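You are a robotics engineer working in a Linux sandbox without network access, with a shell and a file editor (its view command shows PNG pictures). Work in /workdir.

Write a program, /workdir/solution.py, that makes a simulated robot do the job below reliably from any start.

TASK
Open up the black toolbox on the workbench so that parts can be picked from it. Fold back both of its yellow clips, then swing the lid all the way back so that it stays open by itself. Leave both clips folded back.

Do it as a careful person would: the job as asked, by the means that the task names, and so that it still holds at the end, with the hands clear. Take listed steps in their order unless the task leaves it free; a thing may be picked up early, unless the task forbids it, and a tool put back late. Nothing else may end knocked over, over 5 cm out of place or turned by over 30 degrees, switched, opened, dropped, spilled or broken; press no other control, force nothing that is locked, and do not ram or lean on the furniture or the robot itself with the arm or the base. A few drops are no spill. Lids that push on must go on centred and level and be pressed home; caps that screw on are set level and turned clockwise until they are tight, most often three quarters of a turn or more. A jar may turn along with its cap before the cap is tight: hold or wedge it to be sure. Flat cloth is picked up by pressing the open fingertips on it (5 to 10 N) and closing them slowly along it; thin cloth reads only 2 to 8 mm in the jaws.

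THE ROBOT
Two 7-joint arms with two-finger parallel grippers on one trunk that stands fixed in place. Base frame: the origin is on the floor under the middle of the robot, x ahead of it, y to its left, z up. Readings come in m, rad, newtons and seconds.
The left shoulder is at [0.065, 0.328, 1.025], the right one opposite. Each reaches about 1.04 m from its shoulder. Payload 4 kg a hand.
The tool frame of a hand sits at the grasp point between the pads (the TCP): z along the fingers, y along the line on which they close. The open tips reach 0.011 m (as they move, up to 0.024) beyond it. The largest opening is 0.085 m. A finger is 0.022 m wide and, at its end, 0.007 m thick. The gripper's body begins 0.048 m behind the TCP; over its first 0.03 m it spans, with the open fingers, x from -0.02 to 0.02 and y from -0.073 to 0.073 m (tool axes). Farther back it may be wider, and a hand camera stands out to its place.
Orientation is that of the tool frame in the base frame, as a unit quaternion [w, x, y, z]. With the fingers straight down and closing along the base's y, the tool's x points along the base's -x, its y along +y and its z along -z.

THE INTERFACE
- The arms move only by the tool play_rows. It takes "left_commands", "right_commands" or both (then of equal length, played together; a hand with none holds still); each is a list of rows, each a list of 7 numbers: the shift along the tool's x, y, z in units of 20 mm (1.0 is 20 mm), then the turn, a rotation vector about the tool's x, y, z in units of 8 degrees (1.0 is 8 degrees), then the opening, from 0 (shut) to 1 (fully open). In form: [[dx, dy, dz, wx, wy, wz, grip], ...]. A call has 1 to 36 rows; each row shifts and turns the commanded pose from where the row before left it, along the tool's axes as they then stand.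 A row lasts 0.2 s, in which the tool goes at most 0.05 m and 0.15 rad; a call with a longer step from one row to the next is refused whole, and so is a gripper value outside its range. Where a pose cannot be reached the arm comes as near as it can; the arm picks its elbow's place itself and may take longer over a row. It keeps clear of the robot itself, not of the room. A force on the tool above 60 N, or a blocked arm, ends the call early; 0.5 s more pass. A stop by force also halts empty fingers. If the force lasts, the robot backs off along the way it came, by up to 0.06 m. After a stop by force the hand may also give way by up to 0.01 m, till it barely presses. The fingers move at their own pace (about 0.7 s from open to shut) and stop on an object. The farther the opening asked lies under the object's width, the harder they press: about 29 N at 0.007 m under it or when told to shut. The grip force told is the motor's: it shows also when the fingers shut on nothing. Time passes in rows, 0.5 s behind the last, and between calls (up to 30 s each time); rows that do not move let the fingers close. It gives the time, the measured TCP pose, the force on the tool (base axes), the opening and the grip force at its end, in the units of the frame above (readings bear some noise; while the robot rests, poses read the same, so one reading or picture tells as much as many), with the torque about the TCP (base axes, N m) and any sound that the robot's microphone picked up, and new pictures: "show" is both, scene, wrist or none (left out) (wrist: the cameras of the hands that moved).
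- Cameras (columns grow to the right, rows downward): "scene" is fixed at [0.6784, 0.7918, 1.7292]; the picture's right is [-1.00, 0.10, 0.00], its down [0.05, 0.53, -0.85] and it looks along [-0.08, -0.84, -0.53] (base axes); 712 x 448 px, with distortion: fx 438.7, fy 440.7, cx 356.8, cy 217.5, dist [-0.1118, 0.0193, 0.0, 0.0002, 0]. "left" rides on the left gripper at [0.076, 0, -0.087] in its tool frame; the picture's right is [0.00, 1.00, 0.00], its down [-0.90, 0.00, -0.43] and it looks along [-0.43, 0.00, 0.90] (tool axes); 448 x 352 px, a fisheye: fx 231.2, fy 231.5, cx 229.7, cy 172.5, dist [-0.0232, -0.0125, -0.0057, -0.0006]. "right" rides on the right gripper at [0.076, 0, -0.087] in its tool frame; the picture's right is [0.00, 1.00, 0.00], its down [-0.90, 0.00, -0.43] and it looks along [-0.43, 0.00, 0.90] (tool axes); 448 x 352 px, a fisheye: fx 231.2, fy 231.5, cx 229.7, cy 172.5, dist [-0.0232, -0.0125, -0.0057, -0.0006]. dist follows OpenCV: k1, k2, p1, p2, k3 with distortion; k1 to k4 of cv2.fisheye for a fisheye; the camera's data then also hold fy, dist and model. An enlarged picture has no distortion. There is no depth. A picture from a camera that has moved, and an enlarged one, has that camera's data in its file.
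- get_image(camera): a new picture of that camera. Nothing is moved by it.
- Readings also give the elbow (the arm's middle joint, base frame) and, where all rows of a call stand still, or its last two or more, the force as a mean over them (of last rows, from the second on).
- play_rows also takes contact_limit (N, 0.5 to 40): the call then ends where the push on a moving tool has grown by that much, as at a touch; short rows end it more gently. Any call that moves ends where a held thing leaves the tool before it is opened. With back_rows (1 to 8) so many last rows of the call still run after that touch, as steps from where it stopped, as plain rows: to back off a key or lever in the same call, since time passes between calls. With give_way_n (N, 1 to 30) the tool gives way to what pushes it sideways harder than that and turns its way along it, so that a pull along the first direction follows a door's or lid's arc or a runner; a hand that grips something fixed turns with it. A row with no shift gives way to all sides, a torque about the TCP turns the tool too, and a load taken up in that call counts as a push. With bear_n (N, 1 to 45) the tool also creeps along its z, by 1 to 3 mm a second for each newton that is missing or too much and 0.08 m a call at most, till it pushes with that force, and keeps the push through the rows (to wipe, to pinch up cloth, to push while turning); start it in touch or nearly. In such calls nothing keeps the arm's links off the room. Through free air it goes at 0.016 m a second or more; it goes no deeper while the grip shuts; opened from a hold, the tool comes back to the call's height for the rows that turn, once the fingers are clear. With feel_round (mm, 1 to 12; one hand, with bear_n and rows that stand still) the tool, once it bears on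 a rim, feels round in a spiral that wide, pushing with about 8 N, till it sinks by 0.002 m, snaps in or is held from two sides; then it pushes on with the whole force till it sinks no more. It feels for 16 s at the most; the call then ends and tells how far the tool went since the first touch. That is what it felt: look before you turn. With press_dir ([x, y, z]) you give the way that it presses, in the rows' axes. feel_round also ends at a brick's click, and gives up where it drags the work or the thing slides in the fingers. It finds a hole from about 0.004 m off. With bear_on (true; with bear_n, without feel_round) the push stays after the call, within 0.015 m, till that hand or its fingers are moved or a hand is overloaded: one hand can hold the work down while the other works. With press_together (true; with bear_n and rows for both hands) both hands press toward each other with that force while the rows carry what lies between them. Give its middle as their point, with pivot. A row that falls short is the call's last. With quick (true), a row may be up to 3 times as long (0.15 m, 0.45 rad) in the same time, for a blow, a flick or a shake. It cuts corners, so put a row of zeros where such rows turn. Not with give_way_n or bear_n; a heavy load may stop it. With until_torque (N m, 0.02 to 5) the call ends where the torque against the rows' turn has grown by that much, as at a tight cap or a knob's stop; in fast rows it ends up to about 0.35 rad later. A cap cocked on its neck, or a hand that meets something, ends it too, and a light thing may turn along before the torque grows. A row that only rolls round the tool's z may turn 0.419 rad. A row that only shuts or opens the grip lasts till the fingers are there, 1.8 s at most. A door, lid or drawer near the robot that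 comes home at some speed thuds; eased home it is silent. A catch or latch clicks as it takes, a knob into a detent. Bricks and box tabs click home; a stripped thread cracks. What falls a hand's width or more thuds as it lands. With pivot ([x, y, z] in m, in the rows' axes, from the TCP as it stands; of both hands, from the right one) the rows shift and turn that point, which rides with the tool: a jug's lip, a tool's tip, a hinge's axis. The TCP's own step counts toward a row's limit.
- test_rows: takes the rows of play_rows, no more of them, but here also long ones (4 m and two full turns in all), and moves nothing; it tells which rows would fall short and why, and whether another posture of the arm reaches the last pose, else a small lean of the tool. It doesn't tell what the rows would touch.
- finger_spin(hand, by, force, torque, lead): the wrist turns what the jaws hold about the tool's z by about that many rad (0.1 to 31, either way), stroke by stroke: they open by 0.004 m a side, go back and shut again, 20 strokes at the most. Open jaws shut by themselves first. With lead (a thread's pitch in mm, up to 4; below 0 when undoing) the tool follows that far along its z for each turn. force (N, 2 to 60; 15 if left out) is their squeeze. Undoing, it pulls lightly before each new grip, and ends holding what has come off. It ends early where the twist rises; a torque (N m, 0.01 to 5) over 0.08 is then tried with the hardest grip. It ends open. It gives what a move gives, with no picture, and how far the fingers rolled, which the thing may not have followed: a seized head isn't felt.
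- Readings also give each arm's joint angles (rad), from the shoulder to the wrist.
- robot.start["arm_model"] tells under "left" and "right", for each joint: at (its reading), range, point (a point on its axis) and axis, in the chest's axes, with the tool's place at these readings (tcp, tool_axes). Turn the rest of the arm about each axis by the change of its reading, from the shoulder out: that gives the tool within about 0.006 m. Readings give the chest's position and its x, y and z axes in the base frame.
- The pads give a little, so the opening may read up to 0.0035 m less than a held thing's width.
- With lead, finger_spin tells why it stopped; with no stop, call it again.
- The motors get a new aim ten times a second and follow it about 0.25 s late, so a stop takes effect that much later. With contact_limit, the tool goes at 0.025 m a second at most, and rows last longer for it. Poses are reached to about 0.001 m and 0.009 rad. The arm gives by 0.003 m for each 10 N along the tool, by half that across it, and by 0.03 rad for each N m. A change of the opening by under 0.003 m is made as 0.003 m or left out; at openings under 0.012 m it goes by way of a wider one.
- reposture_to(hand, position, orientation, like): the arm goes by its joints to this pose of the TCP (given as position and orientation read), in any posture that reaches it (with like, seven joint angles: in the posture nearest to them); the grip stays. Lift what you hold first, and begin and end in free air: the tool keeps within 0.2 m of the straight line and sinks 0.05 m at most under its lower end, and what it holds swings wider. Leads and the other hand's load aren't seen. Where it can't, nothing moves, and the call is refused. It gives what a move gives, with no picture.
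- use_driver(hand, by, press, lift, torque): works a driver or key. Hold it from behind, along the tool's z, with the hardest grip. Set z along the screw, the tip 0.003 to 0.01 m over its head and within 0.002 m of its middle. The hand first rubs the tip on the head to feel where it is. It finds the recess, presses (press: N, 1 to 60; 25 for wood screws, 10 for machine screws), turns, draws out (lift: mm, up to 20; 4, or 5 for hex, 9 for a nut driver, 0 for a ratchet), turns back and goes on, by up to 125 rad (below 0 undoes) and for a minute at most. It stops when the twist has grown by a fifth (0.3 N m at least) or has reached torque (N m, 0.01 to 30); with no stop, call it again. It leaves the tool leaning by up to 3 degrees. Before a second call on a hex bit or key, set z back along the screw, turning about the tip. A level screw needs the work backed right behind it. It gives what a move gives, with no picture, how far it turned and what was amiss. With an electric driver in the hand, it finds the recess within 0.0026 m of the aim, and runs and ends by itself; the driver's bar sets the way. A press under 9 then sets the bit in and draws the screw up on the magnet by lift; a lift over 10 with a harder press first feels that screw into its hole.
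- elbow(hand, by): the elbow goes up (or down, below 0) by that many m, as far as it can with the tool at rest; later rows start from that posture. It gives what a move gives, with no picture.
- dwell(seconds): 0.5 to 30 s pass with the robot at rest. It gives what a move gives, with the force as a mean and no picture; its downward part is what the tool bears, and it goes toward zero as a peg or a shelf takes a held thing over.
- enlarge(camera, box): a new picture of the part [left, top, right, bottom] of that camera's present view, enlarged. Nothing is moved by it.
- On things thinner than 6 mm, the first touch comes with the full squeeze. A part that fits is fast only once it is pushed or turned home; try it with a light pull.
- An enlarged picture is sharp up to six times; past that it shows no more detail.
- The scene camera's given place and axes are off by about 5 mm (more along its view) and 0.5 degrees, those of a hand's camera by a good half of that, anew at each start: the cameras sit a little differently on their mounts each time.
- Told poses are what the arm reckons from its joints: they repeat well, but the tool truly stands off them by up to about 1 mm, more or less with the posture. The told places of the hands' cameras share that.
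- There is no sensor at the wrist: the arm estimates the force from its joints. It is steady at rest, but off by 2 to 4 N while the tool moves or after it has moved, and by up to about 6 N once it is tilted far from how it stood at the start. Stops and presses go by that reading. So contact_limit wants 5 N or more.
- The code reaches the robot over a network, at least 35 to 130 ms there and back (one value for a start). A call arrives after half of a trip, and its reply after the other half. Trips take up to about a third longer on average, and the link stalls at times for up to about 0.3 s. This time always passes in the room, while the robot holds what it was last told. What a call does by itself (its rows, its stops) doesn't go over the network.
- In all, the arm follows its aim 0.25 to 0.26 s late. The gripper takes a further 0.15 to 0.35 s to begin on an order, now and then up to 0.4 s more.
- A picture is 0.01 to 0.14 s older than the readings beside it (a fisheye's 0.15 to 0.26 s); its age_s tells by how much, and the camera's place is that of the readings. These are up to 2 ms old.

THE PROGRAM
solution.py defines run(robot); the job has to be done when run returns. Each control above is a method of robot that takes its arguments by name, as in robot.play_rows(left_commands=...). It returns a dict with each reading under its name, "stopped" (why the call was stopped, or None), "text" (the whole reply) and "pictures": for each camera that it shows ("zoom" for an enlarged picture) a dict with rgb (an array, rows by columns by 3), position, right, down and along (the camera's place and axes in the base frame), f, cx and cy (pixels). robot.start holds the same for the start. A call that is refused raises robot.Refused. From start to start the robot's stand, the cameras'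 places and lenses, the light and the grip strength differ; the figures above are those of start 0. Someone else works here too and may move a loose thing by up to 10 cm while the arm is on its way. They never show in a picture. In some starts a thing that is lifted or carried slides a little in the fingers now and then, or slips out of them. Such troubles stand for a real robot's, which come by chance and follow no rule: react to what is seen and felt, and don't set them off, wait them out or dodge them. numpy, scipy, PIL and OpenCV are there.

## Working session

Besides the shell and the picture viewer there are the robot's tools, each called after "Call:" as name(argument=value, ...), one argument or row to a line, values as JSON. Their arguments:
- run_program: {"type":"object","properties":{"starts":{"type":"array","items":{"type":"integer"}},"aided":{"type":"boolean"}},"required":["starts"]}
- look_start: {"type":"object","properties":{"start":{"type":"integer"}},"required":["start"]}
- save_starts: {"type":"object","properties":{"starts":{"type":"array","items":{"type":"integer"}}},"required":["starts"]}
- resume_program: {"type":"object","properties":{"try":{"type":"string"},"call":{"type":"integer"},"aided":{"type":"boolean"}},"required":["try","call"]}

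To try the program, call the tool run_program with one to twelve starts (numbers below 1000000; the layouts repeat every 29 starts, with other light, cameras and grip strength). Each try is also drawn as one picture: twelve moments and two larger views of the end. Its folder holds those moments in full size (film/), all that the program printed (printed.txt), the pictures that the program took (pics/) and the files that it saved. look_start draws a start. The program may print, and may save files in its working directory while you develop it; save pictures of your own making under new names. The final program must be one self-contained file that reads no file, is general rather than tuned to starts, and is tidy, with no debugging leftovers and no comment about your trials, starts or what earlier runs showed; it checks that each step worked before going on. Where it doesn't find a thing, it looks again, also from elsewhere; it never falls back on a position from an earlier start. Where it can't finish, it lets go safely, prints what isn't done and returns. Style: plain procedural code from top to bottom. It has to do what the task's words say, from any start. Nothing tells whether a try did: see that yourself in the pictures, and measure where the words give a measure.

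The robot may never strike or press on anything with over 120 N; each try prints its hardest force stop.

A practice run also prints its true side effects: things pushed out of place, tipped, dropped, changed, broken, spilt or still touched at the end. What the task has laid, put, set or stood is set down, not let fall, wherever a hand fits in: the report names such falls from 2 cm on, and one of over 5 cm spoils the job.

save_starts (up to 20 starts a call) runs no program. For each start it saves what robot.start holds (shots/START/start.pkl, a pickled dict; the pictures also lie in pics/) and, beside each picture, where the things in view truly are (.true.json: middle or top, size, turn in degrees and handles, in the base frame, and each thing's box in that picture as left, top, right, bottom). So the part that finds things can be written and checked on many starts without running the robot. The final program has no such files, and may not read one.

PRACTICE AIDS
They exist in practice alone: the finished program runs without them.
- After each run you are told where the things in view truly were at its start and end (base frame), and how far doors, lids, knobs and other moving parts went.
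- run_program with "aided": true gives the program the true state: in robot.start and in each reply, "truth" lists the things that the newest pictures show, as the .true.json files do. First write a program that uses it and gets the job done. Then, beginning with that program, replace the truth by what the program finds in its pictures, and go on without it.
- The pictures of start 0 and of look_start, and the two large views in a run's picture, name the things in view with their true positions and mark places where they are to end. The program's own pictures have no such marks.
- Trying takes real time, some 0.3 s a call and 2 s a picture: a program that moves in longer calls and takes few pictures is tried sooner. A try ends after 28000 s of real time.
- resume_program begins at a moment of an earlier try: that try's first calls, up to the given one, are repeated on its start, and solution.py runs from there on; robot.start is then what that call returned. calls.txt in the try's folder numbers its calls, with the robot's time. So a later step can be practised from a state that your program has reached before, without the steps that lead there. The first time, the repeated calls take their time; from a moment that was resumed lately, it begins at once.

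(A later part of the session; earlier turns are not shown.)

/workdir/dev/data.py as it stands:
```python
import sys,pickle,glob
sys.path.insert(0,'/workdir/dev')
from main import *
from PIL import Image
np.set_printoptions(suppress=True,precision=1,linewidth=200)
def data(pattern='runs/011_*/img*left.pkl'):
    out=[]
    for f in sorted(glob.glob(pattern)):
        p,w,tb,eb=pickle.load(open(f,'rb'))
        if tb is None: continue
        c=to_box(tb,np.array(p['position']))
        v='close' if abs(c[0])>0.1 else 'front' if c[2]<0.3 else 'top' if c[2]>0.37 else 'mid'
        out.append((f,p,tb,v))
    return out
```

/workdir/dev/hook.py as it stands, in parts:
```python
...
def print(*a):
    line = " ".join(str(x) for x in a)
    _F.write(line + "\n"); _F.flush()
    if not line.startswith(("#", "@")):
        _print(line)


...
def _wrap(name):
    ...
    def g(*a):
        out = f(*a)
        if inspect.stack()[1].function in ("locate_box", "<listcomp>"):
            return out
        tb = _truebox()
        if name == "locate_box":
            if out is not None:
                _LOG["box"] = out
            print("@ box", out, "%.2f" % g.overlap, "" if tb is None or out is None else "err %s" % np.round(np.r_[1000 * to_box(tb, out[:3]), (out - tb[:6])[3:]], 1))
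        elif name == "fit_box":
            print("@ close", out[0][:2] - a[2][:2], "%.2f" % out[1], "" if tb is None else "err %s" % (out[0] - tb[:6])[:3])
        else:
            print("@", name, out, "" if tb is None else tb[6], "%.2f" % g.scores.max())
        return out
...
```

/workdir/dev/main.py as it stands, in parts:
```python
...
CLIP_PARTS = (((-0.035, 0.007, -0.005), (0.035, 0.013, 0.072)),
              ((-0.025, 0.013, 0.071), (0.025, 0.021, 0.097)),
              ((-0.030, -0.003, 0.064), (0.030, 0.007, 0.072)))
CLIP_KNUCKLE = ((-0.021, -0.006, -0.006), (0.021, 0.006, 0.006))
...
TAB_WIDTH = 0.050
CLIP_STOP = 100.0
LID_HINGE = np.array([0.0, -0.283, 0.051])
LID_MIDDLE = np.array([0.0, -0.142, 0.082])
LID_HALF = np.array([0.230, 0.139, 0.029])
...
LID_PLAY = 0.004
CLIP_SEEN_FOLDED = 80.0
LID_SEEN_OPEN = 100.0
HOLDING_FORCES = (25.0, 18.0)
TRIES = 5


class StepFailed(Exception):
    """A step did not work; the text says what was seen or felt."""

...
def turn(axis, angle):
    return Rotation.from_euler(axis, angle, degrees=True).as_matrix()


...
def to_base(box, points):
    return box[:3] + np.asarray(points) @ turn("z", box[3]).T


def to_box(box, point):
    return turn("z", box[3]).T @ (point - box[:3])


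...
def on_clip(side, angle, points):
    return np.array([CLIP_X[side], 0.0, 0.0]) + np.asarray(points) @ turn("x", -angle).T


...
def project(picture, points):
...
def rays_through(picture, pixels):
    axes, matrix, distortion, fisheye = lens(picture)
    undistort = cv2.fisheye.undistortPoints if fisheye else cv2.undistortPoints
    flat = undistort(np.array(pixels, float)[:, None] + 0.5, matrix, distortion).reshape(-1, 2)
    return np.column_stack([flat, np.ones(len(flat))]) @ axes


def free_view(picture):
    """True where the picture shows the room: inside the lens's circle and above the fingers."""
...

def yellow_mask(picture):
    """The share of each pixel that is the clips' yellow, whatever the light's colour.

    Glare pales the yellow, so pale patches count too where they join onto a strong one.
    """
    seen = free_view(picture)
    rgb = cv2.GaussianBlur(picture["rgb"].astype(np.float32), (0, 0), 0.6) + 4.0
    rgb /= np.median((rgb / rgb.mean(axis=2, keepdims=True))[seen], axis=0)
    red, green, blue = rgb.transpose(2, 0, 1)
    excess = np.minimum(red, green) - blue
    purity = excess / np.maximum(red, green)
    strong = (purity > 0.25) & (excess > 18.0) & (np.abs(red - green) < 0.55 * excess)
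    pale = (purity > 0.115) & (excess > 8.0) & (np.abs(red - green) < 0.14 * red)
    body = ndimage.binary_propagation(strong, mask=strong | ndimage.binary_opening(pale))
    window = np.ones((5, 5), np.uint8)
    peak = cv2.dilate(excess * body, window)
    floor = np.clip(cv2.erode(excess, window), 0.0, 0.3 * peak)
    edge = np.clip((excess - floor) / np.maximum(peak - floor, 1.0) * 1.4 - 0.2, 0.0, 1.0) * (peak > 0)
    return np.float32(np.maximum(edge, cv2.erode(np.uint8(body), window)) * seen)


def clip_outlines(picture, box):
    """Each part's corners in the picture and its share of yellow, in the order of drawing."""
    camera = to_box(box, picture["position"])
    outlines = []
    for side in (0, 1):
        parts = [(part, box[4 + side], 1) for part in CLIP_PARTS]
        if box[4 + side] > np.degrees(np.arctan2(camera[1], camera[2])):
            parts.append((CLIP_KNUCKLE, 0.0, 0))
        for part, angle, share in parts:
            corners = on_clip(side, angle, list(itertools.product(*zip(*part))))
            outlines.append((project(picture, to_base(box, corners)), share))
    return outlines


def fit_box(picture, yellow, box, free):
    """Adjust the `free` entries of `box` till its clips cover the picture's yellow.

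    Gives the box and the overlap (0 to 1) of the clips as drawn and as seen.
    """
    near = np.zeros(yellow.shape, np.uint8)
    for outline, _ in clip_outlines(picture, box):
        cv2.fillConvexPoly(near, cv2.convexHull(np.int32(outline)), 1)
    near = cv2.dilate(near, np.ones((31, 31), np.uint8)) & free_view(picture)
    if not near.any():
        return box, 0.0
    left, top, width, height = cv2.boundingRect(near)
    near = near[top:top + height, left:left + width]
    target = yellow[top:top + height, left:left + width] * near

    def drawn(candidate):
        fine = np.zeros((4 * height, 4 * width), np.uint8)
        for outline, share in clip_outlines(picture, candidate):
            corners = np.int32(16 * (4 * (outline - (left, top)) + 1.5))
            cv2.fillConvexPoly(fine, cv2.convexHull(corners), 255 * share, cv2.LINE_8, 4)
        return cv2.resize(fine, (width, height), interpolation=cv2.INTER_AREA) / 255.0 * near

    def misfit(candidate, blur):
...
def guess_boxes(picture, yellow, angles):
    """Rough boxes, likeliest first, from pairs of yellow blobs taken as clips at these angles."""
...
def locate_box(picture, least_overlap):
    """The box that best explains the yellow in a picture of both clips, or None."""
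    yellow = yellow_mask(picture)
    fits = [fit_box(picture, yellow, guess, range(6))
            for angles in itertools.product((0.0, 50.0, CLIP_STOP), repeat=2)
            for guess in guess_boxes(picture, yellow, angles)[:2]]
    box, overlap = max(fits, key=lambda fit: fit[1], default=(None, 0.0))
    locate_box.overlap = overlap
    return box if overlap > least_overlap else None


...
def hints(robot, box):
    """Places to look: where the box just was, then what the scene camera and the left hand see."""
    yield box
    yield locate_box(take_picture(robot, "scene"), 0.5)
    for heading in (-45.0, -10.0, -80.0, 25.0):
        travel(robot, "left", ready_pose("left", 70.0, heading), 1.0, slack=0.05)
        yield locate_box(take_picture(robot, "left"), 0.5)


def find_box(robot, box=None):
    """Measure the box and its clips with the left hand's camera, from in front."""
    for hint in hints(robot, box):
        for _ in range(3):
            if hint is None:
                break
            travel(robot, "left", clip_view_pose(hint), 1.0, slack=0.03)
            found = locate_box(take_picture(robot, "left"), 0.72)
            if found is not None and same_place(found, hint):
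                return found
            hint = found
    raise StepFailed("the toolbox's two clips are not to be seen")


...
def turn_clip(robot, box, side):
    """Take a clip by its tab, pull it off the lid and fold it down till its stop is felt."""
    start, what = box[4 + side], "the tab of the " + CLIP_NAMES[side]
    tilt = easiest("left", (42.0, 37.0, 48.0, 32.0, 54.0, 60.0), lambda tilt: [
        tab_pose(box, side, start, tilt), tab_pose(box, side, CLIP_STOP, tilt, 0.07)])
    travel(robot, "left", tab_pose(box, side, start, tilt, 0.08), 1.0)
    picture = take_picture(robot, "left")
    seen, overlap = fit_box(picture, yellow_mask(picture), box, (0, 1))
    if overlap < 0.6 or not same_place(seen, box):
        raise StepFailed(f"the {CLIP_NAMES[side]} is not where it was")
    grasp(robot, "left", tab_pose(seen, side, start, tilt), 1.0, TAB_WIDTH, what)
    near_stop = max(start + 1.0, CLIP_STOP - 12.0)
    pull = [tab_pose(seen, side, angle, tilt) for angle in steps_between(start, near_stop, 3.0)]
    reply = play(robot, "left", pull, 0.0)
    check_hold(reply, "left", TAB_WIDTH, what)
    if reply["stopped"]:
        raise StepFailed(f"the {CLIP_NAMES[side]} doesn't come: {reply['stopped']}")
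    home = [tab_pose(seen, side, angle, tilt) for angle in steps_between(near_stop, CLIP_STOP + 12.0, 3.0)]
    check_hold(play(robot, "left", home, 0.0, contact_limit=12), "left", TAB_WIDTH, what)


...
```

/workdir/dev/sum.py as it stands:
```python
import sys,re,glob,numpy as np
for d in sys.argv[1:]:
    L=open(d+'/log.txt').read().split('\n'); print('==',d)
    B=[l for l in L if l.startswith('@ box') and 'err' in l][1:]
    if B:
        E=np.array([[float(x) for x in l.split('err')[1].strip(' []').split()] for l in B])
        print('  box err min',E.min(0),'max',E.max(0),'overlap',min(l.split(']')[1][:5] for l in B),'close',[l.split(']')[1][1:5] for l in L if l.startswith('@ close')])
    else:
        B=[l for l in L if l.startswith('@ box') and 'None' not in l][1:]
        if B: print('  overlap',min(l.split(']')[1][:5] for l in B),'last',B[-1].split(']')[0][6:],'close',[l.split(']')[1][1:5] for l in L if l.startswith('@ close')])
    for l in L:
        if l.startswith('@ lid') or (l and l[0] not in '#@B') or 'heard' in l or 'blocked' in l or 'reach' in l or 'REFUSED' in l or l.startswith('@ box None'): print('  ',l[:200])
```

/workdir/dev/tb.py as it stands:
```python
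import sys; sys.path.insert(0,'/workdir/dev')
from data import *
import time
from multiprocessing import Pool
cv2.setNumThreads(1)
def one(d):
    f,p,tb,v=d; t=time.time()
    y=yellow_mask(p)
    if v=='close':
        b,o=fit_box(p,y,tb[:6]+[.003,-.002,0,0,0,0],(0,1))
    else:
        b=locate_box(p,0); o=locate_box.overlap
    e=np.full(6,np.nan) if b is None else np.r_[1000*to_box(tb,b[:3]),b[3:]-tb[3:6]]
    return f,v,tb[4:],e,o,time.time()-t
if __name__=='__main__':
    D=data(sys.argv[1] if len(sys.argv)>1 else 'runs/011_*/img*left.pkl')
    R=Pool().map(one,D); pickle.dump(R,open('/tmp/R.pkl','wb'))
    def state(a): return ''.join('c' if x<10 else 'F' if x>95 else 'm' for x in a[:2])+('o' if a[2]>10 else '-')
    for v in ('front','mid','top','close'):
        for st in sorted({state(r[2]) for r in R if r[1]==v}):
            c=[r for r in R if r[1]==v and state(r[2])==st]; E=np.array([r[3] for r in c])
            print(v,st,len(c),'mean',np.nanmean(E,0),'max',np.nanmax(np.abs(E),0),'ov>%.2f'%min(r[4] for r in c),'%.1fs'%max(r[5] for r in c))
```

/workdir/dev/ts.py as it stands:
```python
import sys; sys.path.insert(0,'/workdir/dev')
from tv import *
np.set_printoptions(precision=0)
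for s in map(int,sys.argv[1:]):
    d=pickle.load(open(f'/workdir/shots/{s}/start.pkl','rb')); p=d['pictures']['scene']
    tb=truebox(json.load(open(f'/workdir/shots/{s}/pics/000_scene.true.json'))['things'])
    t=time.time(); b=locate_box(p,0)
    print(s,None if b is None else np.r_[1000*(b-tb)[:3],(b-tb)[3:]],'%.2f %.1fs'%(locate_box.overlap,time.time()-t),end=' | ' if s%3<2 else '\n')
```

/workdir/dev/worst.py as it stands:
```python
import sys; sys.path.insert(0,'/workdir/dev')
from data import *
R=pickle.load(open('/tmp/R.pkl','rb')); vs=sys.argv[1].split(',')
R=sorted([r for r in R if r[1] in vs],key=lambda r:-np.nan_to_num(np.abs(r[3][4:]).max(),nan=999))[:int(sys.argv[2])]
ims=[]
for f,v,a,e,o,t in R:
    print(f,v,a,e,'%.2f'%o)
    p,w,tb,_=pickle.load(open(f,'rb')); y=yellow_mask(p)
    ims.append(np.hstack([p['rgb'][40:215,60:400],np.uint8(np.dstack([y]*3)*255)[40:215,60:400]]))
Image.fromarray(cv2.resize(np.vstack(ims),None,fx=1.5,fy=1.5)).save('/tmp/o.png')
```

View /tmp/o.png

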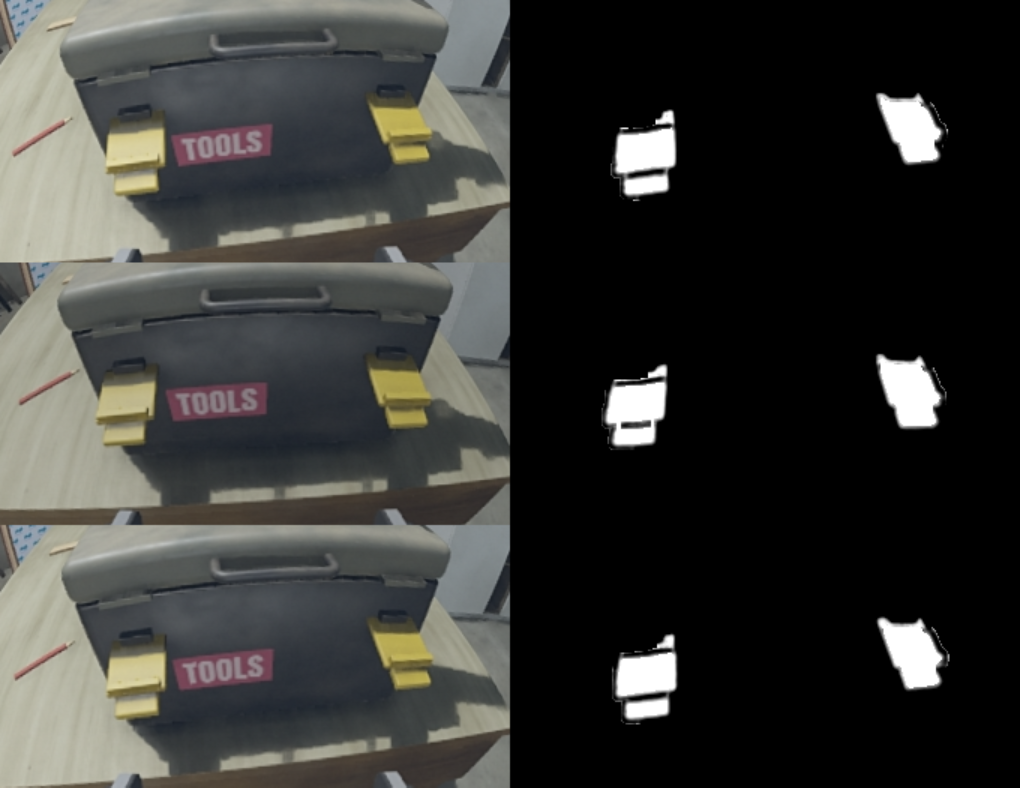

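```bash
cd /workdir && cp dev/main.py dev/main_v1.py && python3 - <<'E'
s=open('/workdir/dev/main.py').read()
def rep(a,b,n=1):
    global s
    assert s.count(a)==n,(a,s.count(a))
    s=s.replace(a,b)
rep('''    """The share of each pixel that is the clips' yellow, whatever the light's colour.

    Glare pales the yellow, so pale patches count too where they join onto a strong one.
    """''','''    """The share of each pixel that is the clips' yellow, and how far that is to be trusted.

    Glare pales the yellow, so pale patches count too where they join onto a strong one. A faint
    tint may be bare wood as well as a clip in the shade, and is trusted little.
    """''')
rep('''    return np.float32(np.maximum(edge, cv2.erode(np.uint8(body), window)) * seen)
''','''    share = np.maximum(edge, cv2.erode(np.uint8(body), window))
    trust = np.where((purity > FAINT) & (share < 0.5), DOUBT, 1.0)
    return share * seen, trust * seen
''')
rep('def fit_box(picture, yellow, box, free):','def fit_box(picture, yellow, trust, box, free):')
rep('''    near = cv2.dilate(near, np.ones((31, 31), np.uint8)) & free_view(picture)
    if not near.any():
        return box, 0.0
    left, top, width, height = cv2.boundingRect(near)
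    near = near[top:top + height, left:left + width]
    target = yellow[top:top + height, left:left + width] * near
''','''    weight = cv2.dilate(near, np.ones((31, 31), np.uint8)) * trust
    if not weight.any():
        return box, 0.0
    left, top, width, height = cv2.boundingRect(np.uint8(weight > 0))
    weight = weight[top:top + height, left:left + width]
    target = yellow[top:top + height, left:left + width] * weight
''')
rep("/ 255.0 * near","/ 255.0 * weight")
rep('''    yellow = yellow_mask(picture)
    fits = [fit_box(picture, yellow, guess''','''    yellow, trust = yellow_mask(picture)
    fits = [fit_box(picture, yellow, trust, guess''')
rep("fit_box(picture, yellow_mask(picture), box","fit_box(picture, *yellow_mask(picture), box")
rep("TRIES = 5\n","TRIES = 5\nimport os\nFAINT = float(os.environ.get('FAINT', 0.02))\nDOUBT = float(os.environ.get('DOUBT', 0.3))\n")
open('/workdir/dev/main.py','w').write(s)
open('/workdir/dev/tb.py','w').write('''import sys; sys.path.insert(0,'/workdir/dev')
from data import *
import time
from multiprocessing import Pool
cv2.setNumThreads(1)
def one(d):
    f,p,tb,v=d; t=time.time()
    if v=='close': b,o=fit_box(p,*yellow_mask(p),tb[:6]+[.003,-.002,0,0,0,0],(0,1))
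    else: b=locate_box(p,0); o=locate_box.overlap
    e=np.full(6,np.nan) if b is None else np.r_[1000*to_box(tb,b[:3]),b[3:]-tb[3:6]]
    return f,v,tb[4:],e,o,time.time()-t
if __name__=='__main__':
    vs=sys.argv[1].split(',')
    D=[d for pat in sys.argv[2:] for d in data(pat) if d[3] in vs]
    R=Pool().map(one,D); pickle.dump(R,open('/tmp/R.pkl','wb'))
    def state(a): return ''.join('c' if x<10 else 'F' if x>95 else 'm' for x in a[:2])
    for v in vs:
        for st in sorted({state(r[2]) for r in R if r[1]==v}):
            c=[r for r in R if r[1]==v and state(r[2])==st]; E=np.array([r[3] for r in c])
            print(v,st,len(c),'mean',np.nanmean(E,0),'max',np.nanmax(np.abs(E),0),'ov>%.2f'%min(r[4] for r in c))
''')
w=open('/workdir/dev/worst.py').read().replace("y=yellow_mask(p)","y,t=yellow_mask(p); y=np.maximum(y,0.3*(t<1))")
open('/workdir/dev/worst.py','w').write(w)
h=open('/workdir/dev/hook.py').read().replace("a[2][:2]","a[3][:2]")
open('/workdir/dev/hook.py','w').write(h)
E
for cfg in "0.02 1.0" "0.02 0.3" "0.0 0.15"; do set -- $cfg; echo FAINT $1 DOUBT $2; FAINT=$1 DOUBT=$2 python3 dev/tb.py front 'runs/011_*/img*left.pkl' 'runs/015_*/img*left.pkl'; done
```

```text
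FAINT 0.02 DOUBT 1.0
front FF 30 mean [-0.1 -1.9 -1.5  0.5 -4.6 -1.9] max [11.2  5.9 13.5  3.9 45.2  4.3] ov>0.84
front Fc 18 mean [ 0.3 -1.2 -2.5 -0.4 -2.2  1.4] max [ 5.3  4.2  5.8  2.5 19.4  2.6] ov>0.87
front Fm 8 mean [ 1.3 -1.1  0.4 -0.2 -0.8 -0.1] max [4.5 6.1 5.6 1.2 4.4 3.6] ov>0.86
front cc 16 mean [ 0.6  1.3 -3.7 -0.2  0.6  0.2] max [4.4 4.6 7.6 0.6 2.  1. ] ov>0.94
FAINT 0.02 DOUBT 0.3
front FF 30 mean [ 0.5 -1.6 -1.4  0.2 -3.9 -3.2] max [ 4.4  5.   5.9  3.1 20.1  5.8] ov>0.91
front Fc 18 mean [ 0.5 -1.6 -2.5 -0.1 -3.8  2.2] max [ 5.   4.5  6.5  2.9 21.2  4. ] ov>0.93
front Fm 8 mean [ 0.9 -0.6  0.5 -0.1 -2.2 -0.1] max [4.5 5.7 5.8 1.3 5.6 4. ] ov>0.91
front cc 16 mean [ 0.5 -1.4 -3.5 -0.2  2.2  1.5] max [4.6 3.8 7.5 0.8 2.9 2.8] ov>0.96
FAINT 0.0 DOUBT 0.15
front FF 30 mean [ 0.4 -1.6 -1.5  0.2 -4.5 -3.5] max [ 3.9  6.2  6.1  3.7 23.1  5.9] ov>0.93
front Fc 18 mean [ 0.7 -1.8 -2.8 -0.  -4.   2.2] max [ 5.   4.9  7.5  3.  21.5  4.3] ov>0.94
front Fm 8 mean [ 0.8 -0.   1.2 -0.1 -2.7 -0.1] max [4.1 6.1 6.3 1.6 6.  4.2] ov>0.93
front cc 16 mean [ 0.2 -2.2 -3.4 -0.1  2.5  2.1] max [4.1 4.4 7.7 0.7 4.7 4.6] ov>0.97
```

```bash
cd /workdir && cp dev/main_v1.py dev/main.py && python3 - <<'E'
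s=open('/workdir/dev/main.py').read()
def rep(a,b,n=1):
    global s
    assert s.count(a)==n,(a,s.count(a))
    s=s.replace(a,b)
a=s.index('def yellow_mask('); b=s.index('def fit_box(')
s=s[:a]+'''def coverage(tint, body):
    """The share of each pixel that a patch covers, judged along its rim by the tint's strength."""
    window = np.ones((5, 5), np.uint8)
    peak = cv2.dilate(tint * body, window)
    floor = np.clip(cv2.erode(tint, window), 0.0, 0.3 * peak)
    rim = np.clip((tint - floor) / np.maximum(peak - floor, 1.0) * 1.4 - 0.2, 0.0, 1.0) * (peak > 0)
    return np.maximum(rim, cv2.erode(np.uint8(body), window))


def find_colours(picture):
    """Two layers, whatever the light's colour: the clips' yellow and the label's pink.

    Glare pales the yellow, so pale patches count too where they join onto a strong one.
    """
    seen = free_view(picture)
    rgb = cv2.GaussianBlur(picture["rgb"].astype(np.float32), (0, 0), 0.6) + 4.0
    rgb /= np.median((rgb / rgb.mean(axis=2, keepdims=True))[seen], axis=0)
    red, green, blue = rgb.transpose(2, 0, 1)
    yellow = np.minimum(red, green) - blue
    strong = (yellow > np.maximum(0.25 * red, 18.0)) & (np.abs(red - green) < 0.55 * yellow)
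    pale = (yellow > np.maximum(0.115 * red, 8.0)) & (np.abs(red - green) < 0.14 * red)
    clips = ndimage.binary_propagation(strong, mask=strong | ndimage.binary_opening(pale))
    pink = (red - green) * (blue > 0.95 * green)
    label = ndimage.binary_fill_holes(ndimage.binary_closing(pink > np.maximum(0.18 * red, 12.0), iterations=2))
    return np.dstack([coverage(yellow, clips), coverage(pink, label)]) * seen[..., None]


def outlines(picture, box):
    """The corners in the picture and the colour of the label and each part of a clip, far ones first."""
    def corners(part):
        return np.array(list(itertools.product(*zip(*part))))

    camera = to_box(box, picture["position"])
    parts = [(corners(LABEL), (0, 255))]
    for side in (0, 1):
        parts += [(on_clip(side, box[4 + side], corners(part)), (255, 0)) for part in CLIP_PARTS]
        if box[4 + side] > np.degrees(np.arctan2(camera[1], camera[2])):
            parts.append((on_clip(side, 0.0, corners(CLIP_KNUCKLE)), (0, 0)))
    return [(project(picture, to_base(box, points)), colour) for points, colour in parts]


'''+s[b:]
rep('def fit_box(picture, yellow, box, free):','def fit_box(picture, colours, box, free):')
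rep('''till its clips cover the picture's yellow.

    Gives the box and the overlap (0 to 1) of the clips as drawn and as seen.''','''till its clips and its label cover their colours.

    Gives the box and the overlap (0 to 1) of these as drawn and as seen.''')
rep('near = np.zeros(yellow.shape, np.uint8)','near = np.zeros(colours.shape[:2], np.uint8)')
rep('clip_outlines(picture','outlines(picture',2)
rep('''    near = near[top:top + height, left:left + width]
    target = yellow[''','''    near = near[top:top + height, left:left + width, None]
    target = colours[''')
rep('np.zeros((4 * height, 4 * width), np.uint8)','np.zeros((4 * height, 4 * width, 2), np.uint8)')
rep('for outline, share in','for outline, colour in'); rep('255 * share','colour')
rep('''    yellow = yellow_mask(picture)
    fits = [fit_box(picture, yellow, guess''','''    colours = find_colours(picture)
    fits = [fit_box(picture, colours, guess''')
rep('guess_boxes(picture, yellow, angles)[:2]]','guess_boxes(picture, colours[..., 0], angles)[:2]]')
rep('fit_box(picture, yellow_mask(picture), box','fit_box(picture, find_colours(picture), box')
rep('best explains the yellow in a picture','best explains the colours in a picture')
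rep('CLIP_STOP = 100.0\n','CLIP_STOP = 100.0\nLABEL = ((0.010, -0.003, -0.050), (0.110, -0.003, -0.010))\n')
open('/workdir/dev/main.py','w').write(s)
t=open('/workdir/dev/tb.py').read().replace("*yellow_mask(p)","find_colours(p)"); open('/workdir/dev/tb.py','w').write(t)
w=open('/workdir/dev/worst.py').read().replace("y,t=yellow_mask(p); y=np.maximum(y,0.3*(t<1))","c=find_colours(p); y=np.maximum(c[...,0],0.5*c[...,1])"); open('/workdir/dev/worst.py','w').write(w)
h=open('/workdir/dev/hook.py').read().replace("a[3][:2]","a[2][:2]"); open('/workdir/dev/hook.py','w').write(h)
E
cat > dev/geo.py <<'E'
import sys; sys.path.insert(0,'/workdir/dev')
from data import *
import main
from scipy.optimize import least_squares
np.set_printoptions(precision=4)
D=[d for d in data() if d[3]!='close' and d[2][4]<5]+[d for d in data('runs/012_*/img_014_left.pkl')]
obs=[]
for f,p,tb,v in D:
    m=find_colours(p)[...,1]>0.5; n,l,st,c=cv2.connectedComponentsWithStats(np.uint8(m))
    q=project(p,to_base(tb,np.array([[0.06,0,-0.03]])))[0]
    k=min([i for i in range(1,n) if st[i,4]>100],key=lambda i:np.linalg.norm(c[i]-q))
    ys,xs=np.nonzero(l==k); obs.append((p,tb,rays_through(p,np.c_[xs,ys]),f,v))
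for y in (0.0,-0.003,-0.006,-0.009,-0.012):
    out={}
    for p,tb,r,f,v in obs:
        c=to_box(tb,np.array(p['position'])); r=r@turn('z',tb[3]); P=c+r*((y-c[1])/r[:,1])[:,None]
        out.setdefault(v,[]).append(np.r_[P[:,0].mean(),P[:,2].mean(),P[:,0].std()*12**.5,P[:,2].std()*12**.5])
    print(y,*[f'{v} {np.mean(o,0)} sd {np.std(o,0)[:2]}' for v,o in out.items()],sep='\n   ')
E
python3 dev/geo.py
```

```text
0.0
   front [ 0.0594 -0.0725  0.1274  0.0606] sd [0.002  0.0037]
   top [ 0.0583 -0.0622  0.1241  0.0635] sd [0.0017 0.0055]
   mid [ 0.0588 -0.0675  0.1261  0.0619] sd [0.0019 0.0042]
-0.003
   front [ 0.0597 -0.0756  0.1286  0.0612] sd [0.0019 0.0037]
   top [ 0.0592 -0.069   0.1259  0.0644] sd [0.0018 0.0055]
   mid [ 0.0595 -0.0722  0.1276  0.0626] sd [0.0019 0.0043]
-0.006
   front [ 0.06   -0.0788  0.1298  0.0618] sd [0.0019 0.0037]
   top [ 0.0601 -0.0758  0.1278  0.0654] sd [0.0018 0.0056]
   mid [ 0.0601 -0.0768  0.1291  0.0633] sd [0.0019 0.0043]
-0.009
   front [ 0.0603 -0.0819  0.131   0.0623] sd [0.0019 0.0037]
   top [ 0.0609 -0.0826  0.1297  0.0664] sd [0.0018 0.0057]
   mid [ 0.0608 -0.0815  0.1305  0.0641] sd [0.0019 0.0044]
-0.012
   front [ 0.0606 -0.0851  0.1322  0.0629] sd [0.002  0.0038]
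   top [ 0.0618 -0.0894  0.1316  0.0673] sd [0.0019 0.0058]
   mid [ 0.0615 -0.0862  0.132   0.0648] sd [0.002  0.0044]
```

```bash
cd /workdir && sed -i 's/^LABEL = .*/LABEL = ((-0.005, -0.008, -0.110), (0.125, -0.008, -0.050))/' dev/main.py && python3 dev/tb.py front,mid,top,close 'runs/011_*/img*left.pkl' 'runs/015_*/img*left.pkl'; python3 dev/worst.py front,mid,top 3; python3 dev/ts.py $(seq 0 39) | tr '|' '\n' | awk '{print $(NF-1)}' | sort -n | head -5 | tr '\n' ' '
```

```text
front FF 30 mean [ 0.2 -1.3 -1.5  0.5 -4.6 -2.1] max [ 4.4  4.7  6.1  1.5 14.3  3.7] ov>0.87
front Fc 18 mean [ 0.3 -0.9 -2.5 -0.4 -2.4  1.2] max [5.1 3.8 5.9 0.8 6.9 2.1] ov>0.89
front Fm 8 mean [ 1.2 -0.3 -0.2 -0.1 -1.7 -0.6] max [4.5 5.1 5.4 1.3 6.1 3.7] ov>0.88
front cc 16 mean [ 0.7 -0.6 -2.1 -0.3  2.7  1.7] max [4.7 3.2 6.1 0.6 3.4 3.1] ov>0.92
mid FF 38 mean [ 1.  -1.6 -1.   0.3 -3.1 -2.7] max [ 5.   5.9  8.4  0.8 12.5  4.4] ov>0.88
mid Fc 8 mean [ 1.4  0.1 -0.2 -0.4 -0.5  0.8] max [5.8 2.4 6.  0.7 3.3 1.3] ov>0.90
mid Fm 8 mean [ 1.4  0.7  0.4 -0.6 -0.4 -2.9] max [5.4 2.4 5.1 1.1 1.3 5.8] ov>0.89
mid cc 16 mean [ 1.1  0.5 -0.7  0.   1.2  1. ] max [4.9 3.5 5.9 0.2 2.2 1.7] ov>0.89
top FF 16 mean [ 1.2  0.   2.1  0.3 -0.5 -0.3] max [4.8 4.5 7.7 1.3 8.4 2.3] ov>0.85
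top Fc 8 mean [ 2.1  0.9  1.5 -0.2  0.   0.5] max [5.7 4.  6.1 0.5 0.  1.2] ov>0.80
top Fm 8 mean [ 2.   1.5  0.1 -1.   0.  -6.2] max [5.8 3.8 6.3 1.3 0.  9.7] ov>0.82
top cc 8 mean [ 1.   0.6 -0.4  0.   0.9  0.5] max [4.7 3.5 5.9 0.2 1.9 1.3] ov>0.88
close Fc 12 mean [0.5 2.7 0.  0.  0.  0. ] max [3.6 5.  0.  0.  0.  0. ] ov>0.74
close Fm 8 mean [0.6 0.3 0.  0.  0.  0. ] max [3.6 4.5 0.  0.  0.  0. ] ov>0.84
close cc 12 mean [0.4 2.3 0.  0.  0.  0. ] max [3.3 4.3 0.  0.  0.  0. ] ov>0.80
runs/015_start3/img_086_left.pkl front [100. 100.  -0.] [ -2.4  -3.7  -4.2   1.3 -14.3  -2. ] 0.88
runs/015_start3/img_092_left.pkl front [100. 100.  -0.] [ -1.7  -4.7  -4.6   0.6 -13.   -3.7] 0.88
runs/011_start3/img_201_left.pkl mid [100. 100.  -0.] [ -3.   -5.9  -8.4   0.8 -12.5  -3.5] 0.88
0.55 0.57 0.57 0.61 0.61 awk: cmd. line:1: (FILENAME=- FNR=41) fatal: attempt to access field -1
```

View /tmp/o.png

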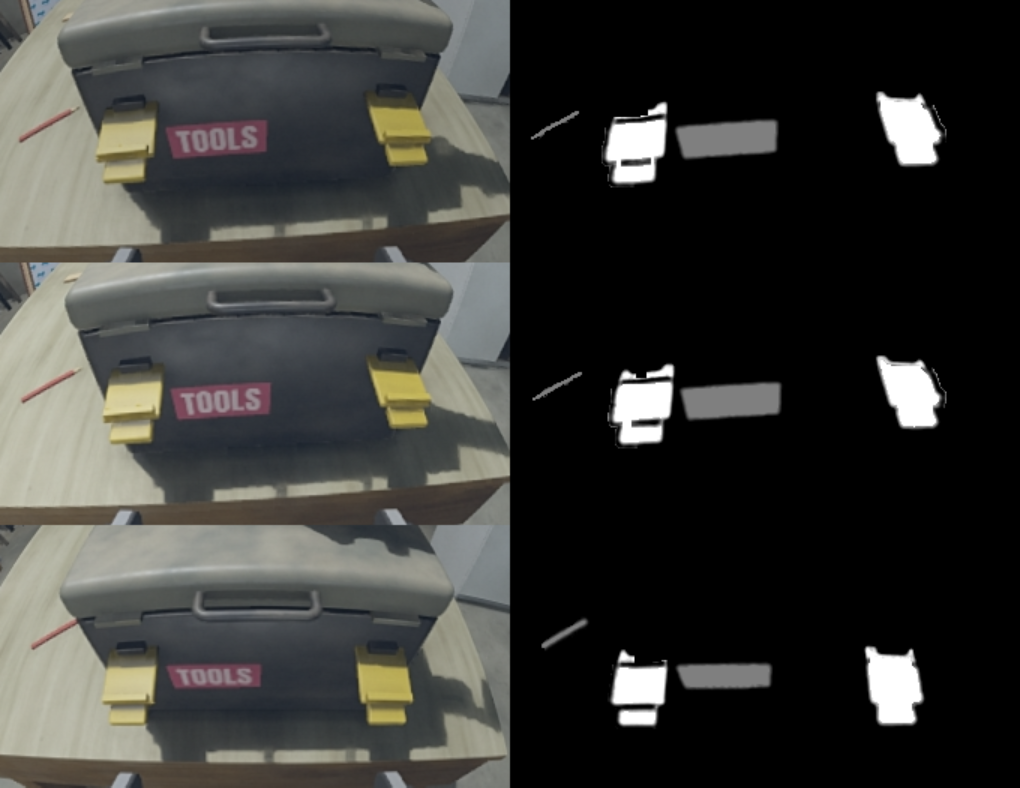

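```bash
cd /workdir && python3 - <<'E'
s=open('/workdir/dev/main.py').read()
def rep(a,b,n=1):
    global s
    assert s.count(a)==n,(a,s.count(a))
    s=s.replace(a,b)
rep("CLIP_SEEN_FOLDED = 80.0","CLIP_SEEN_FOLDED = 75.0")
rep('"scene"), 0.5)','"scene"), 0.4)'); rep('"left"), 0.5)','"left"), 0.4)'); rep('"left"), 0.72)','"left"), 0.65)')
rep("overlap < 0.6 or","overlap < 0.55 or")
open('/workdir/dev/main.py','w').write(s)
E
python3 dev/ts.py $(seq 0 39) | tr '|' '\n' | grep '\[' | awk '{print $(NF-1), $0}' | sort -n | head -8; cat dev/main.py dev/hook.py > solution.py
```

```text
0.55  22 [-1. 26. -8.  2.  0.  0.] 0.55 1.9s 
0.57  38 [-12.  19.  -8.  -1.   0.   0.] 0.57 1.9s
0.57 15 [-16.   8.  -4.  -1.   0.   0.] 0.57 1.7s 
0.61  1 [-10.  -1. -13.  -0.   0.   0.] 0.61 2.0s 
0.61 33 [-5. 10.  4. -1.  0.  0.] 0.61 1.9s 
0.62  14 [-6.  5.  5. -0.  0.  0.] 0.62 1.8s
0.64  26 [13. -4.  0. -1.  0.  0.] 0.64 1.6s
0.64 18 [  1.  -1. -10.  -0.   0.   0.] 0.64 1.8s 
```

Call:
run_program(
  starts=[3,10,11,12,13,14,15,16],
  aided=true,
)

```text
start 3: the program ran to its end; ended at 240 s after 126 calls; force stops 0; side effects: none; picture: runs/016_start3/film.png
truly, at the start (base frame, m): near toolbox left clip middle [0.768, 0.165, 0.995], turned to 0.0 degrees (shut 0.0, open 100.0); near toolbox right clip middle [0.542, -0.061, 0.995], turned to 0.0 degrees (shut 0.0, open 100.0); near toolbox lid middle [0.763, -0.056, 1.031], turned to -0.0 degrees (shut 0.0, open 105.0)
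truly, at the end (base frame, m): near toolbox left clip middle [0.745, 0.189, 0.931], turned to 100.0 degrees (shut 0.0, open 100.0); near toolbox right clip middle [0.521, -0.039, 0.931], turned to 100.0 degrees (shut 0.0, open 100.0); near toolbox lid middle [0.912, -0.199, 1.129], turned to 105.0 degrees (shut 0.0, open 105.0)
truly, parts that move: near toolbox left clip turns from 0 (shut) to 100 (open) degrees: 0 at the start, 0 to 100 on the way, 100 at the end; near toolbox right clip turns from 0 (shut) to 100 (open) degrees: 0 at the start, 0 to 100 on the way, 100 at the end; near toolbox lid turns from 0 (shut) to 105 (open) degrees: -0 at the start, -0 to 105 on the way, 105 at the end
Both clips are folded back and the lid stands open.

start 10: the program ran to its end; ended at 238 s after 122 calls; force stops 0; side effects: none; picture: runs/016_start10/film.png
truly, at the start (base frame, m): near toolbox left clip middle [0.733, 0.201, 0.995], turned to 0.0 degrees (shut 0.0, open 100.0); near toolbox right clip middle [0.506, -0.026, 0.995], turned to 0.0 degrees (shut 0.0, open 100.0); near toolbox lid middle [0.728, -0.021, 1.031], turned to -0.0 degrees (shut 0.0, open 105.0)
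truly, at the end (base frame, m): near toolbox left clip middle [0.704, 0.226, 0.931], turned to 100.0 degrees (shut 0.0, open 100.0); near toolbox right clip middle [0.482, -0.004, 0.931], turned to 100.0 degrees (shut 0.0, open 100.0); near toolbox lid middle [0.874, -0.16, 1.129], turned to 105.0 degrees (shut 0.0, open 105.0)
truly, parts that move: near toolbox left clip turns from 0 (shut) to 100 (open) degrees: 0 at the start, 0 to 100 on the way, 100 at the end; near toolbox right clip turns from 0 (shut) to 100 (open) degrees: 0 at the start, 0 to 100 on the way, 100 at the end; near toolbox lid turns from 0 (shut) to 105 (open) degrees: -0 at the start, -0 to 105 on the way, 105 at the end
Both clips are folded back and the lid stands open.

start 11: the program ran to its end; ended at 233 s after 122 calls; force stops 0; side effects: none; picture: runs/016_start11/film.png
truly, at the start (base frame, m): near toolbox left clip middle [0.768, 0.165, 0.995], turned to 0.0 degrees (shut 0.0, open 100.0); near toolbox right clip middle [0.542, -0.061, 0.995], turned to 0.0 degrees (shut 0.0, open 100.0); near toolbox lid middle [0.763, -0.056, 1.031], turned to -0.0 degrees (shut 0.0, open 105.0)
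truly, at the end (base frame, m): near toolbox left clip middle [0.749, 0.194, 0.931], turned to 100.0 degrees (shut 0.0, open 100.0); near toolbox right clip middle [0.519, -0.029, 0.931], turned to 100.0 degrees (shut 0.0, open 100.0); near toolbox lid middle [0.906, -0.199, 1.129], turned to 105.0 degrees (shut 0.0, open 105.0)
truly, parts that move: near toolbox left clip turns from 0 (shut) to 100 (open) degrees: 0 at the start, 0 to 100 on the way, 100 at the end; near toolbox right clip turns from 0 (shut) to 100 (open) degrees: 0 at the start, 0 to 100 on the way, 100 at the end; near toolbox lid turns from 0 (shut) to 105 (open) degrees: -0 at the start, -0 to 105 on the way, 105 at the end
Both clips are folded back and the lid stands open.

start 12: the program ran to its end; ended at 226 s after 122 calls; force stops 0; side effects: none; picture: runs/016_start12/film.png
truly, at the start (base frame, m): near toolbox left clip middle [0.839, 0.165, 0.995], turned to 0.0 degrees (shut 0.0, open 100.0); near toolbox right clip middle [0.612, -0.061, 0.995], turned to 0.0 degrees (shut 0.0, open 100.0); near toolbox lid middle [0.834, -0.056, 1.031], turned to -0.0 degrees (shut 0.0, open 105.0)
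truly, at the end (base frame, m): near toolbox left clip middle [0.815, 0.188, 0.931], turned to 100.0 degrees (shut 0.0, open 100.0); near toolbox right clip middle [0.59, -0.039, 0.931], turned to 100.0 degrees (shut 0.0, open 100.0); near toolbox lid middle [0.98, -0.2, 1.129], turned to 105.0 degrees (shut 0.0, open 105.0)
truly, parts that move: near toolbox left clip turns from 0 (shut) to 100 (open) degrees: 0 at the start, 0 to 100 on the way, 100 at the end; near toolbox right clip turns from 0 (shut) to 100 (open) degrees: 0 at the start, 0 to 100 on the way, 100 at the end; near toolbox lid turns from 0 (shut) to 105 (open) degrees: -0 at the start, -0 to 105 on the way, 105 at the end
Both clips are folded back and the lid stands open.

start 13: the program ran to its end; ended at 231 s after 122 calls; force stops 0; side effects: none; picture: runs/016_start13/film.png
truly, at the start (base frame, m): near toolbox left clip middle [0.697, 0.165, 0.995], turned to 0.0 degrees (shut 0.0, open 100.0); near toolbox right clip middle [0.471, -0.061, 0.995], turned to 0.0 degrees (shut 0.0, open 100.0); near toolbox lid middle [0.692, -0.056, 1.031], turned to -0.0 degrees (shut 0.0, open 105.0)
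truly, at the end (base frame, m): near toolbox left clip middle [0.675, 0.198, 0.931], turned to 100.0 degrees (shut 0.0, open 100.0); near toolbox right clip middle [0.45, -0.029, 0.931], turned to 100.0 degrees (shut 0.0, open 100.0); near toolbox lid middle [0.84, -0.19, 1.129], turned to 105.0 degrees (shut 0.0, open 105.0)
truly, parts that move: near toolbox left clip turns from 0 (shut) to 100 (open) degrees: 0 at the start, 0 to 100 on the way, 100 at the end; near toolbox right clip turns from 0 (shut) to 100 (open) degrees: 0 at the start, 0 to 100 on the way, 100 at the end; near toolbox lid turns from 0 (shut) to 105 (open) degrees: -0 at the start, -0 to 105 on the way, 105 at the end
Both clips are folded back and the lid stands open.

start 14: the program ran to its end; ended at 243 s after 126 calls; force stops 0; side effects: none; picture: runs/016_start14/film.png
truly, at the start (base frame, m): near toolbox left clip middle [0.733, 0.201, 0.995], turned to 0.0 degrees (shut 0.0, open 100.0); near toolbox right clip middle [0.506, -0.026, 0.995], turned to 0.0 degrees (shut 0.0, open 100.0); near toolbox lid middle [0.728, -0.021, 1.031], turned to -0.0 degrees (shut 0.0, open 105.0)
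truly, at the end (base frame, m): near toolbox left clip middle [0.713, 0.227, 0.931], turned to 100.0 degrees (shut 0.0, open 100.0); near toolbox right clip middle [0.485, 0.002, 0.931], turned to 100.0 degrees (shut 0.0, open 100.0); near toolbox lid middle [0.874, -0.164, 1.129], turned to 105.0 degrees (shut 0.0, open 105.0); drill bit pack middle [0.718, 0.108, 0.773], turned -135.0 degrees
truly, parts that move: near toolbox left clip turns from 0 (shut) to 100 (open) degrees: 0 at the start, 0 to 100 on the way, 100 at the end; near toolbox right clip turns from 0 (shut) to 100 (open) degrees: 0 at the start, 0 to 100 on the way, 100 at the end; near toolbox lid turns from 0 (shut) to 105 (open) degrees: -0 at the start, -0 to 105 on the way, 105 at the end
Both clips are folded back and the lid stands open.

start 15: the program ran to its end; ended at 245 s after 126 calls; force stops 0; side effects: none; picture: runs/016_start15/film.png
truly, at the start (base frame, m): near toolbox left clip middle [0.768, 0.165, 0.995], turned to 0.0 degrees (shut 0.0, open 100.0); near toolbox right clip middle [0.542, -0.061, 0.995], turned to 0.0 degrees (shut 0.0, open 100.0); near toolbox lid middle [0.763, -0.056, 1.031], turned to -0.0 degrees (shut 0.0, open 105.0)
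truly, at the end (base frame, m): near toolbox left clip middle [0.747, 0.19, 0.931], turned to 100.0 degrees (shut 0.0, open 100.0); near toolbox right clip middle [0.521, -0.036, 0.931], turned to 100.0 degrees (shut 0.0, open 100.0); near toolbox lid middle [0.911, -0.199, 1.129], turned to 105.0 degrees (shut 0.0, open 105.0)
truly, parts that move: near toolbox left clip turns from 0 (shut) to 100 (open) degrees: 0 at the start, 0 to 100 on the way, 100 at the end; near toolbox right clip turns from 0 (shut) to 100 (open) degrees: 0 at the start, 0 to 100 on the way, 100 at the end; near toolbox lid turns from 0 (shut) to 105 (open) degrees: -0 at the start, -0 to 105 on the way, 105 at the end
Both clips are folded back and the lid stands open.

start 16: the program ran to its end; ended at 236 s after 122 calls; force stops 0; side effects: none; picture: runs/016_start16/film.png
truly, at the start (base frame, m): near toolbox left clip middle [0.733, 0.201, 0.995], turned to 0.0 degrees (shut 0.0, open 100.0); near toolbox right clip middle [0.506, -0.026, 0.995], turned to 0.0 degrees (shut 0.0, open 100.0); near toolbox lid middle [0.728, -0.021, 1.031], turned to -0.0 degrees (shut 0.0, open 105.0)
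truly, at the end (base frame, m): near toolbox left clip middle [0.71, 0.225, 0.931], turned to 100.0 degrees (shut 0.0, open 100.0); near toolbox right clip middle [0.483, 0.0, 0.931], turned to 100.0 degrees (shut 0.0, open 100.0); near toolbox lid middle [0.872, -0.165, 1.129], turned to 105.0 degrees (shut 0.0, open 105.0)
truly, parts that move: near toolbox left clip turns from 0 (shut) to 100 (open) degrees: 0 at the start, 0 to 100 on the way, 100 at the end; near toolbox right clip turns from 0 (shut) to 100 (open) degrees: 0 at the start, 0 to 100 on the way, 100 at the end; near toolbox lid turns from 0 (shut) to 105 (open) degrees: -0 at the start, -0 to 105 on the way, 105 at the end
Both clips are folded back and the lid stands open.
```

```bash
cd /workdir && python3 dev/sum.py runs/016_*
```

```text
== runs/016_start10
  box err min [-3.  -3.9 -4.4 -0.6 -3.7 -2.2] max [-2.2 -2.5 -2.6  0.3  3.   1.5] overlap  0.92 close ['0.84', '0.75']
   @ lid_angle 103.0 105.0 0.55
== runs/016_start11
  box err min [ 1.4  4.1 -5.6 -0.9 -4.3 -2.8] max [ 2.3  5.5 -3.9  0.1  2.5  1.5] overlap  0.91 close ['0.86', '0.80']
   @ lid_angle 105.0 105.0 0.52
== runs/016_start12
  box err min [-6.3  4.4 -4.9 -0.9 -4.3 -1.6] max [-5.2  5.2 -2.4  0.5  4.   1.6] overlap  0.91 close ['0.84', '0.82']
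   @ lid_angle 104.0 105.0 0.59
== runs/016_start13
  box err min [ 2.4 -0.5 -1.9 -0.5 -3.8 -2. ] max [ 4.1  0.7 -0.7  0.3  3.4  2.6] overlap  0.91 close ['0.84', '0.76']
   @ lid_angle 105.0 105.0 0.54
== runs/016_start14
  box err min [ -3.7  -7.2 -10.7  -2.5  -4.4 -10.6] max [-0.3  9.   2.  -0.4  2.4  1.5] overlap  0.70 close ['0.86', '0.74']
   @ lid_angle 103.0 105.0 0.51
== runs/016_start15
  box err min [-0.6  1.5 -0.4 -0.7 -4.6 -2. ] max [0.7 2.1 0.9 0.4 3.3 0.8] overlap  0.91 close ['0.86', '0.81']
   @ lid_angle 105.0 105.0 0.55
== runs/016_start16
  box err min [-3.  -4.  -2.7 -0.6 -3.9 -2.2] max [-2.1 -3.1 -0.7  0.3  3.4  1.5] overlap  0.92 close ['0.87', '0.77']
   @ lid_angle 105.0 105.0 0.53
== runs/016_start3
  box err min [ -2.2  -4.4  -4.1  -0.5 -11.3  -2.9] max [-1.  -2.8 -2.7  1.1  2.2  0.7] overlap  0.88 close ['0.86', '0.82']
   @ lid_angle 105.0 105.0 0.61
```

```bash
cd /workdir && grep "^@" runs/016_start14/log.txt | cut -c1-150; python3 - <<'E'
import sys; sys.path.insert(0,'/workdir/dev')
from data import *
D=[d for d in data('runs/016_start14/img*left.pkl') if d[3]!='close']
ims=[]
for f,p,tb,v in (D[0],D[3],D[-1]):
    c=find_colours(p); y=np.maximum(c[...,0],0.5*c[...,1])
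    ims.append(np.hstack([p['rgb'][20:205,40:420],np.uint8(np.dstack([y]*3)*255)[20:205,40:420]]))
Image.fromarray(cv2.resize(np.vstack(ims),None,fx=1.4,fy=1.4)).save('/tmp/o.png')
E
```

```text
@ box [ 0.6123  0.0827  0.9348 44.7147  0.      0.    ] 0.62 err [ -8.4  12.3 -15.2  -0.3   0.    0. ]
@ box [ 0.6309  0.0755  0.9395 43.8222  2.4215  1.3223] 0.94 err [ -0.4  -6.  -10.5  -1.2   2.4   1.3]
@ box [ 0.6307  0.0752  0.94   43.9239  2.2433  1.386 ] 0.94 err [ -0.8  -6.  -10.   -1.1   2.2   1.4]
@ box [ 0.6307  0.0754  0.9396 43.9785  2.085   1.5161] 0.94 err [ -0.6  -5.9 -10.4  -1.    2.1   1.5]
@ close [-0.0036  0.0058] 0.86 err [ 0.0001  0.001  -0.01  ]
@ box [ 0.6306  0.0773  0.9394 43.7604 97.254   1.0328] 0.92 err [ -0.5  -5.5 -10.6  -1.4  -2.7   1. ]
@ box [ 0.6308  0.0771  0.9393 43.6908 97.7006  0.8897] 0.92 err [ -0.4  -5.8 -10.7  -1.4  -2.3   0.9]
@ close [-0.0003  0.0022] 0.74 err [ 0.0033 -0.002  -0.0106]
@ box [ 0.6327  0.0795  0.9399 44.0773 95.5871 96.621 ] 0.92 err [ -0.5  -7.2 -10.1  -0.4  -4.4  -3.4]
@ box [ 0.6328  0.0797  0.9401 44.0463 96.0693 96.7579] 0.92 err [-0.3 -7.2 -9.9 -0.4 -3.9 -3.2]
@ box [ 0.6206  0.0873  0.952  42.272  97.1401 89.4103] 0.70 err [ -3.7   9.    2.   -2.5  -2.9 -10.6]
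@ lid_angle 103.0 105.0 0.51
```

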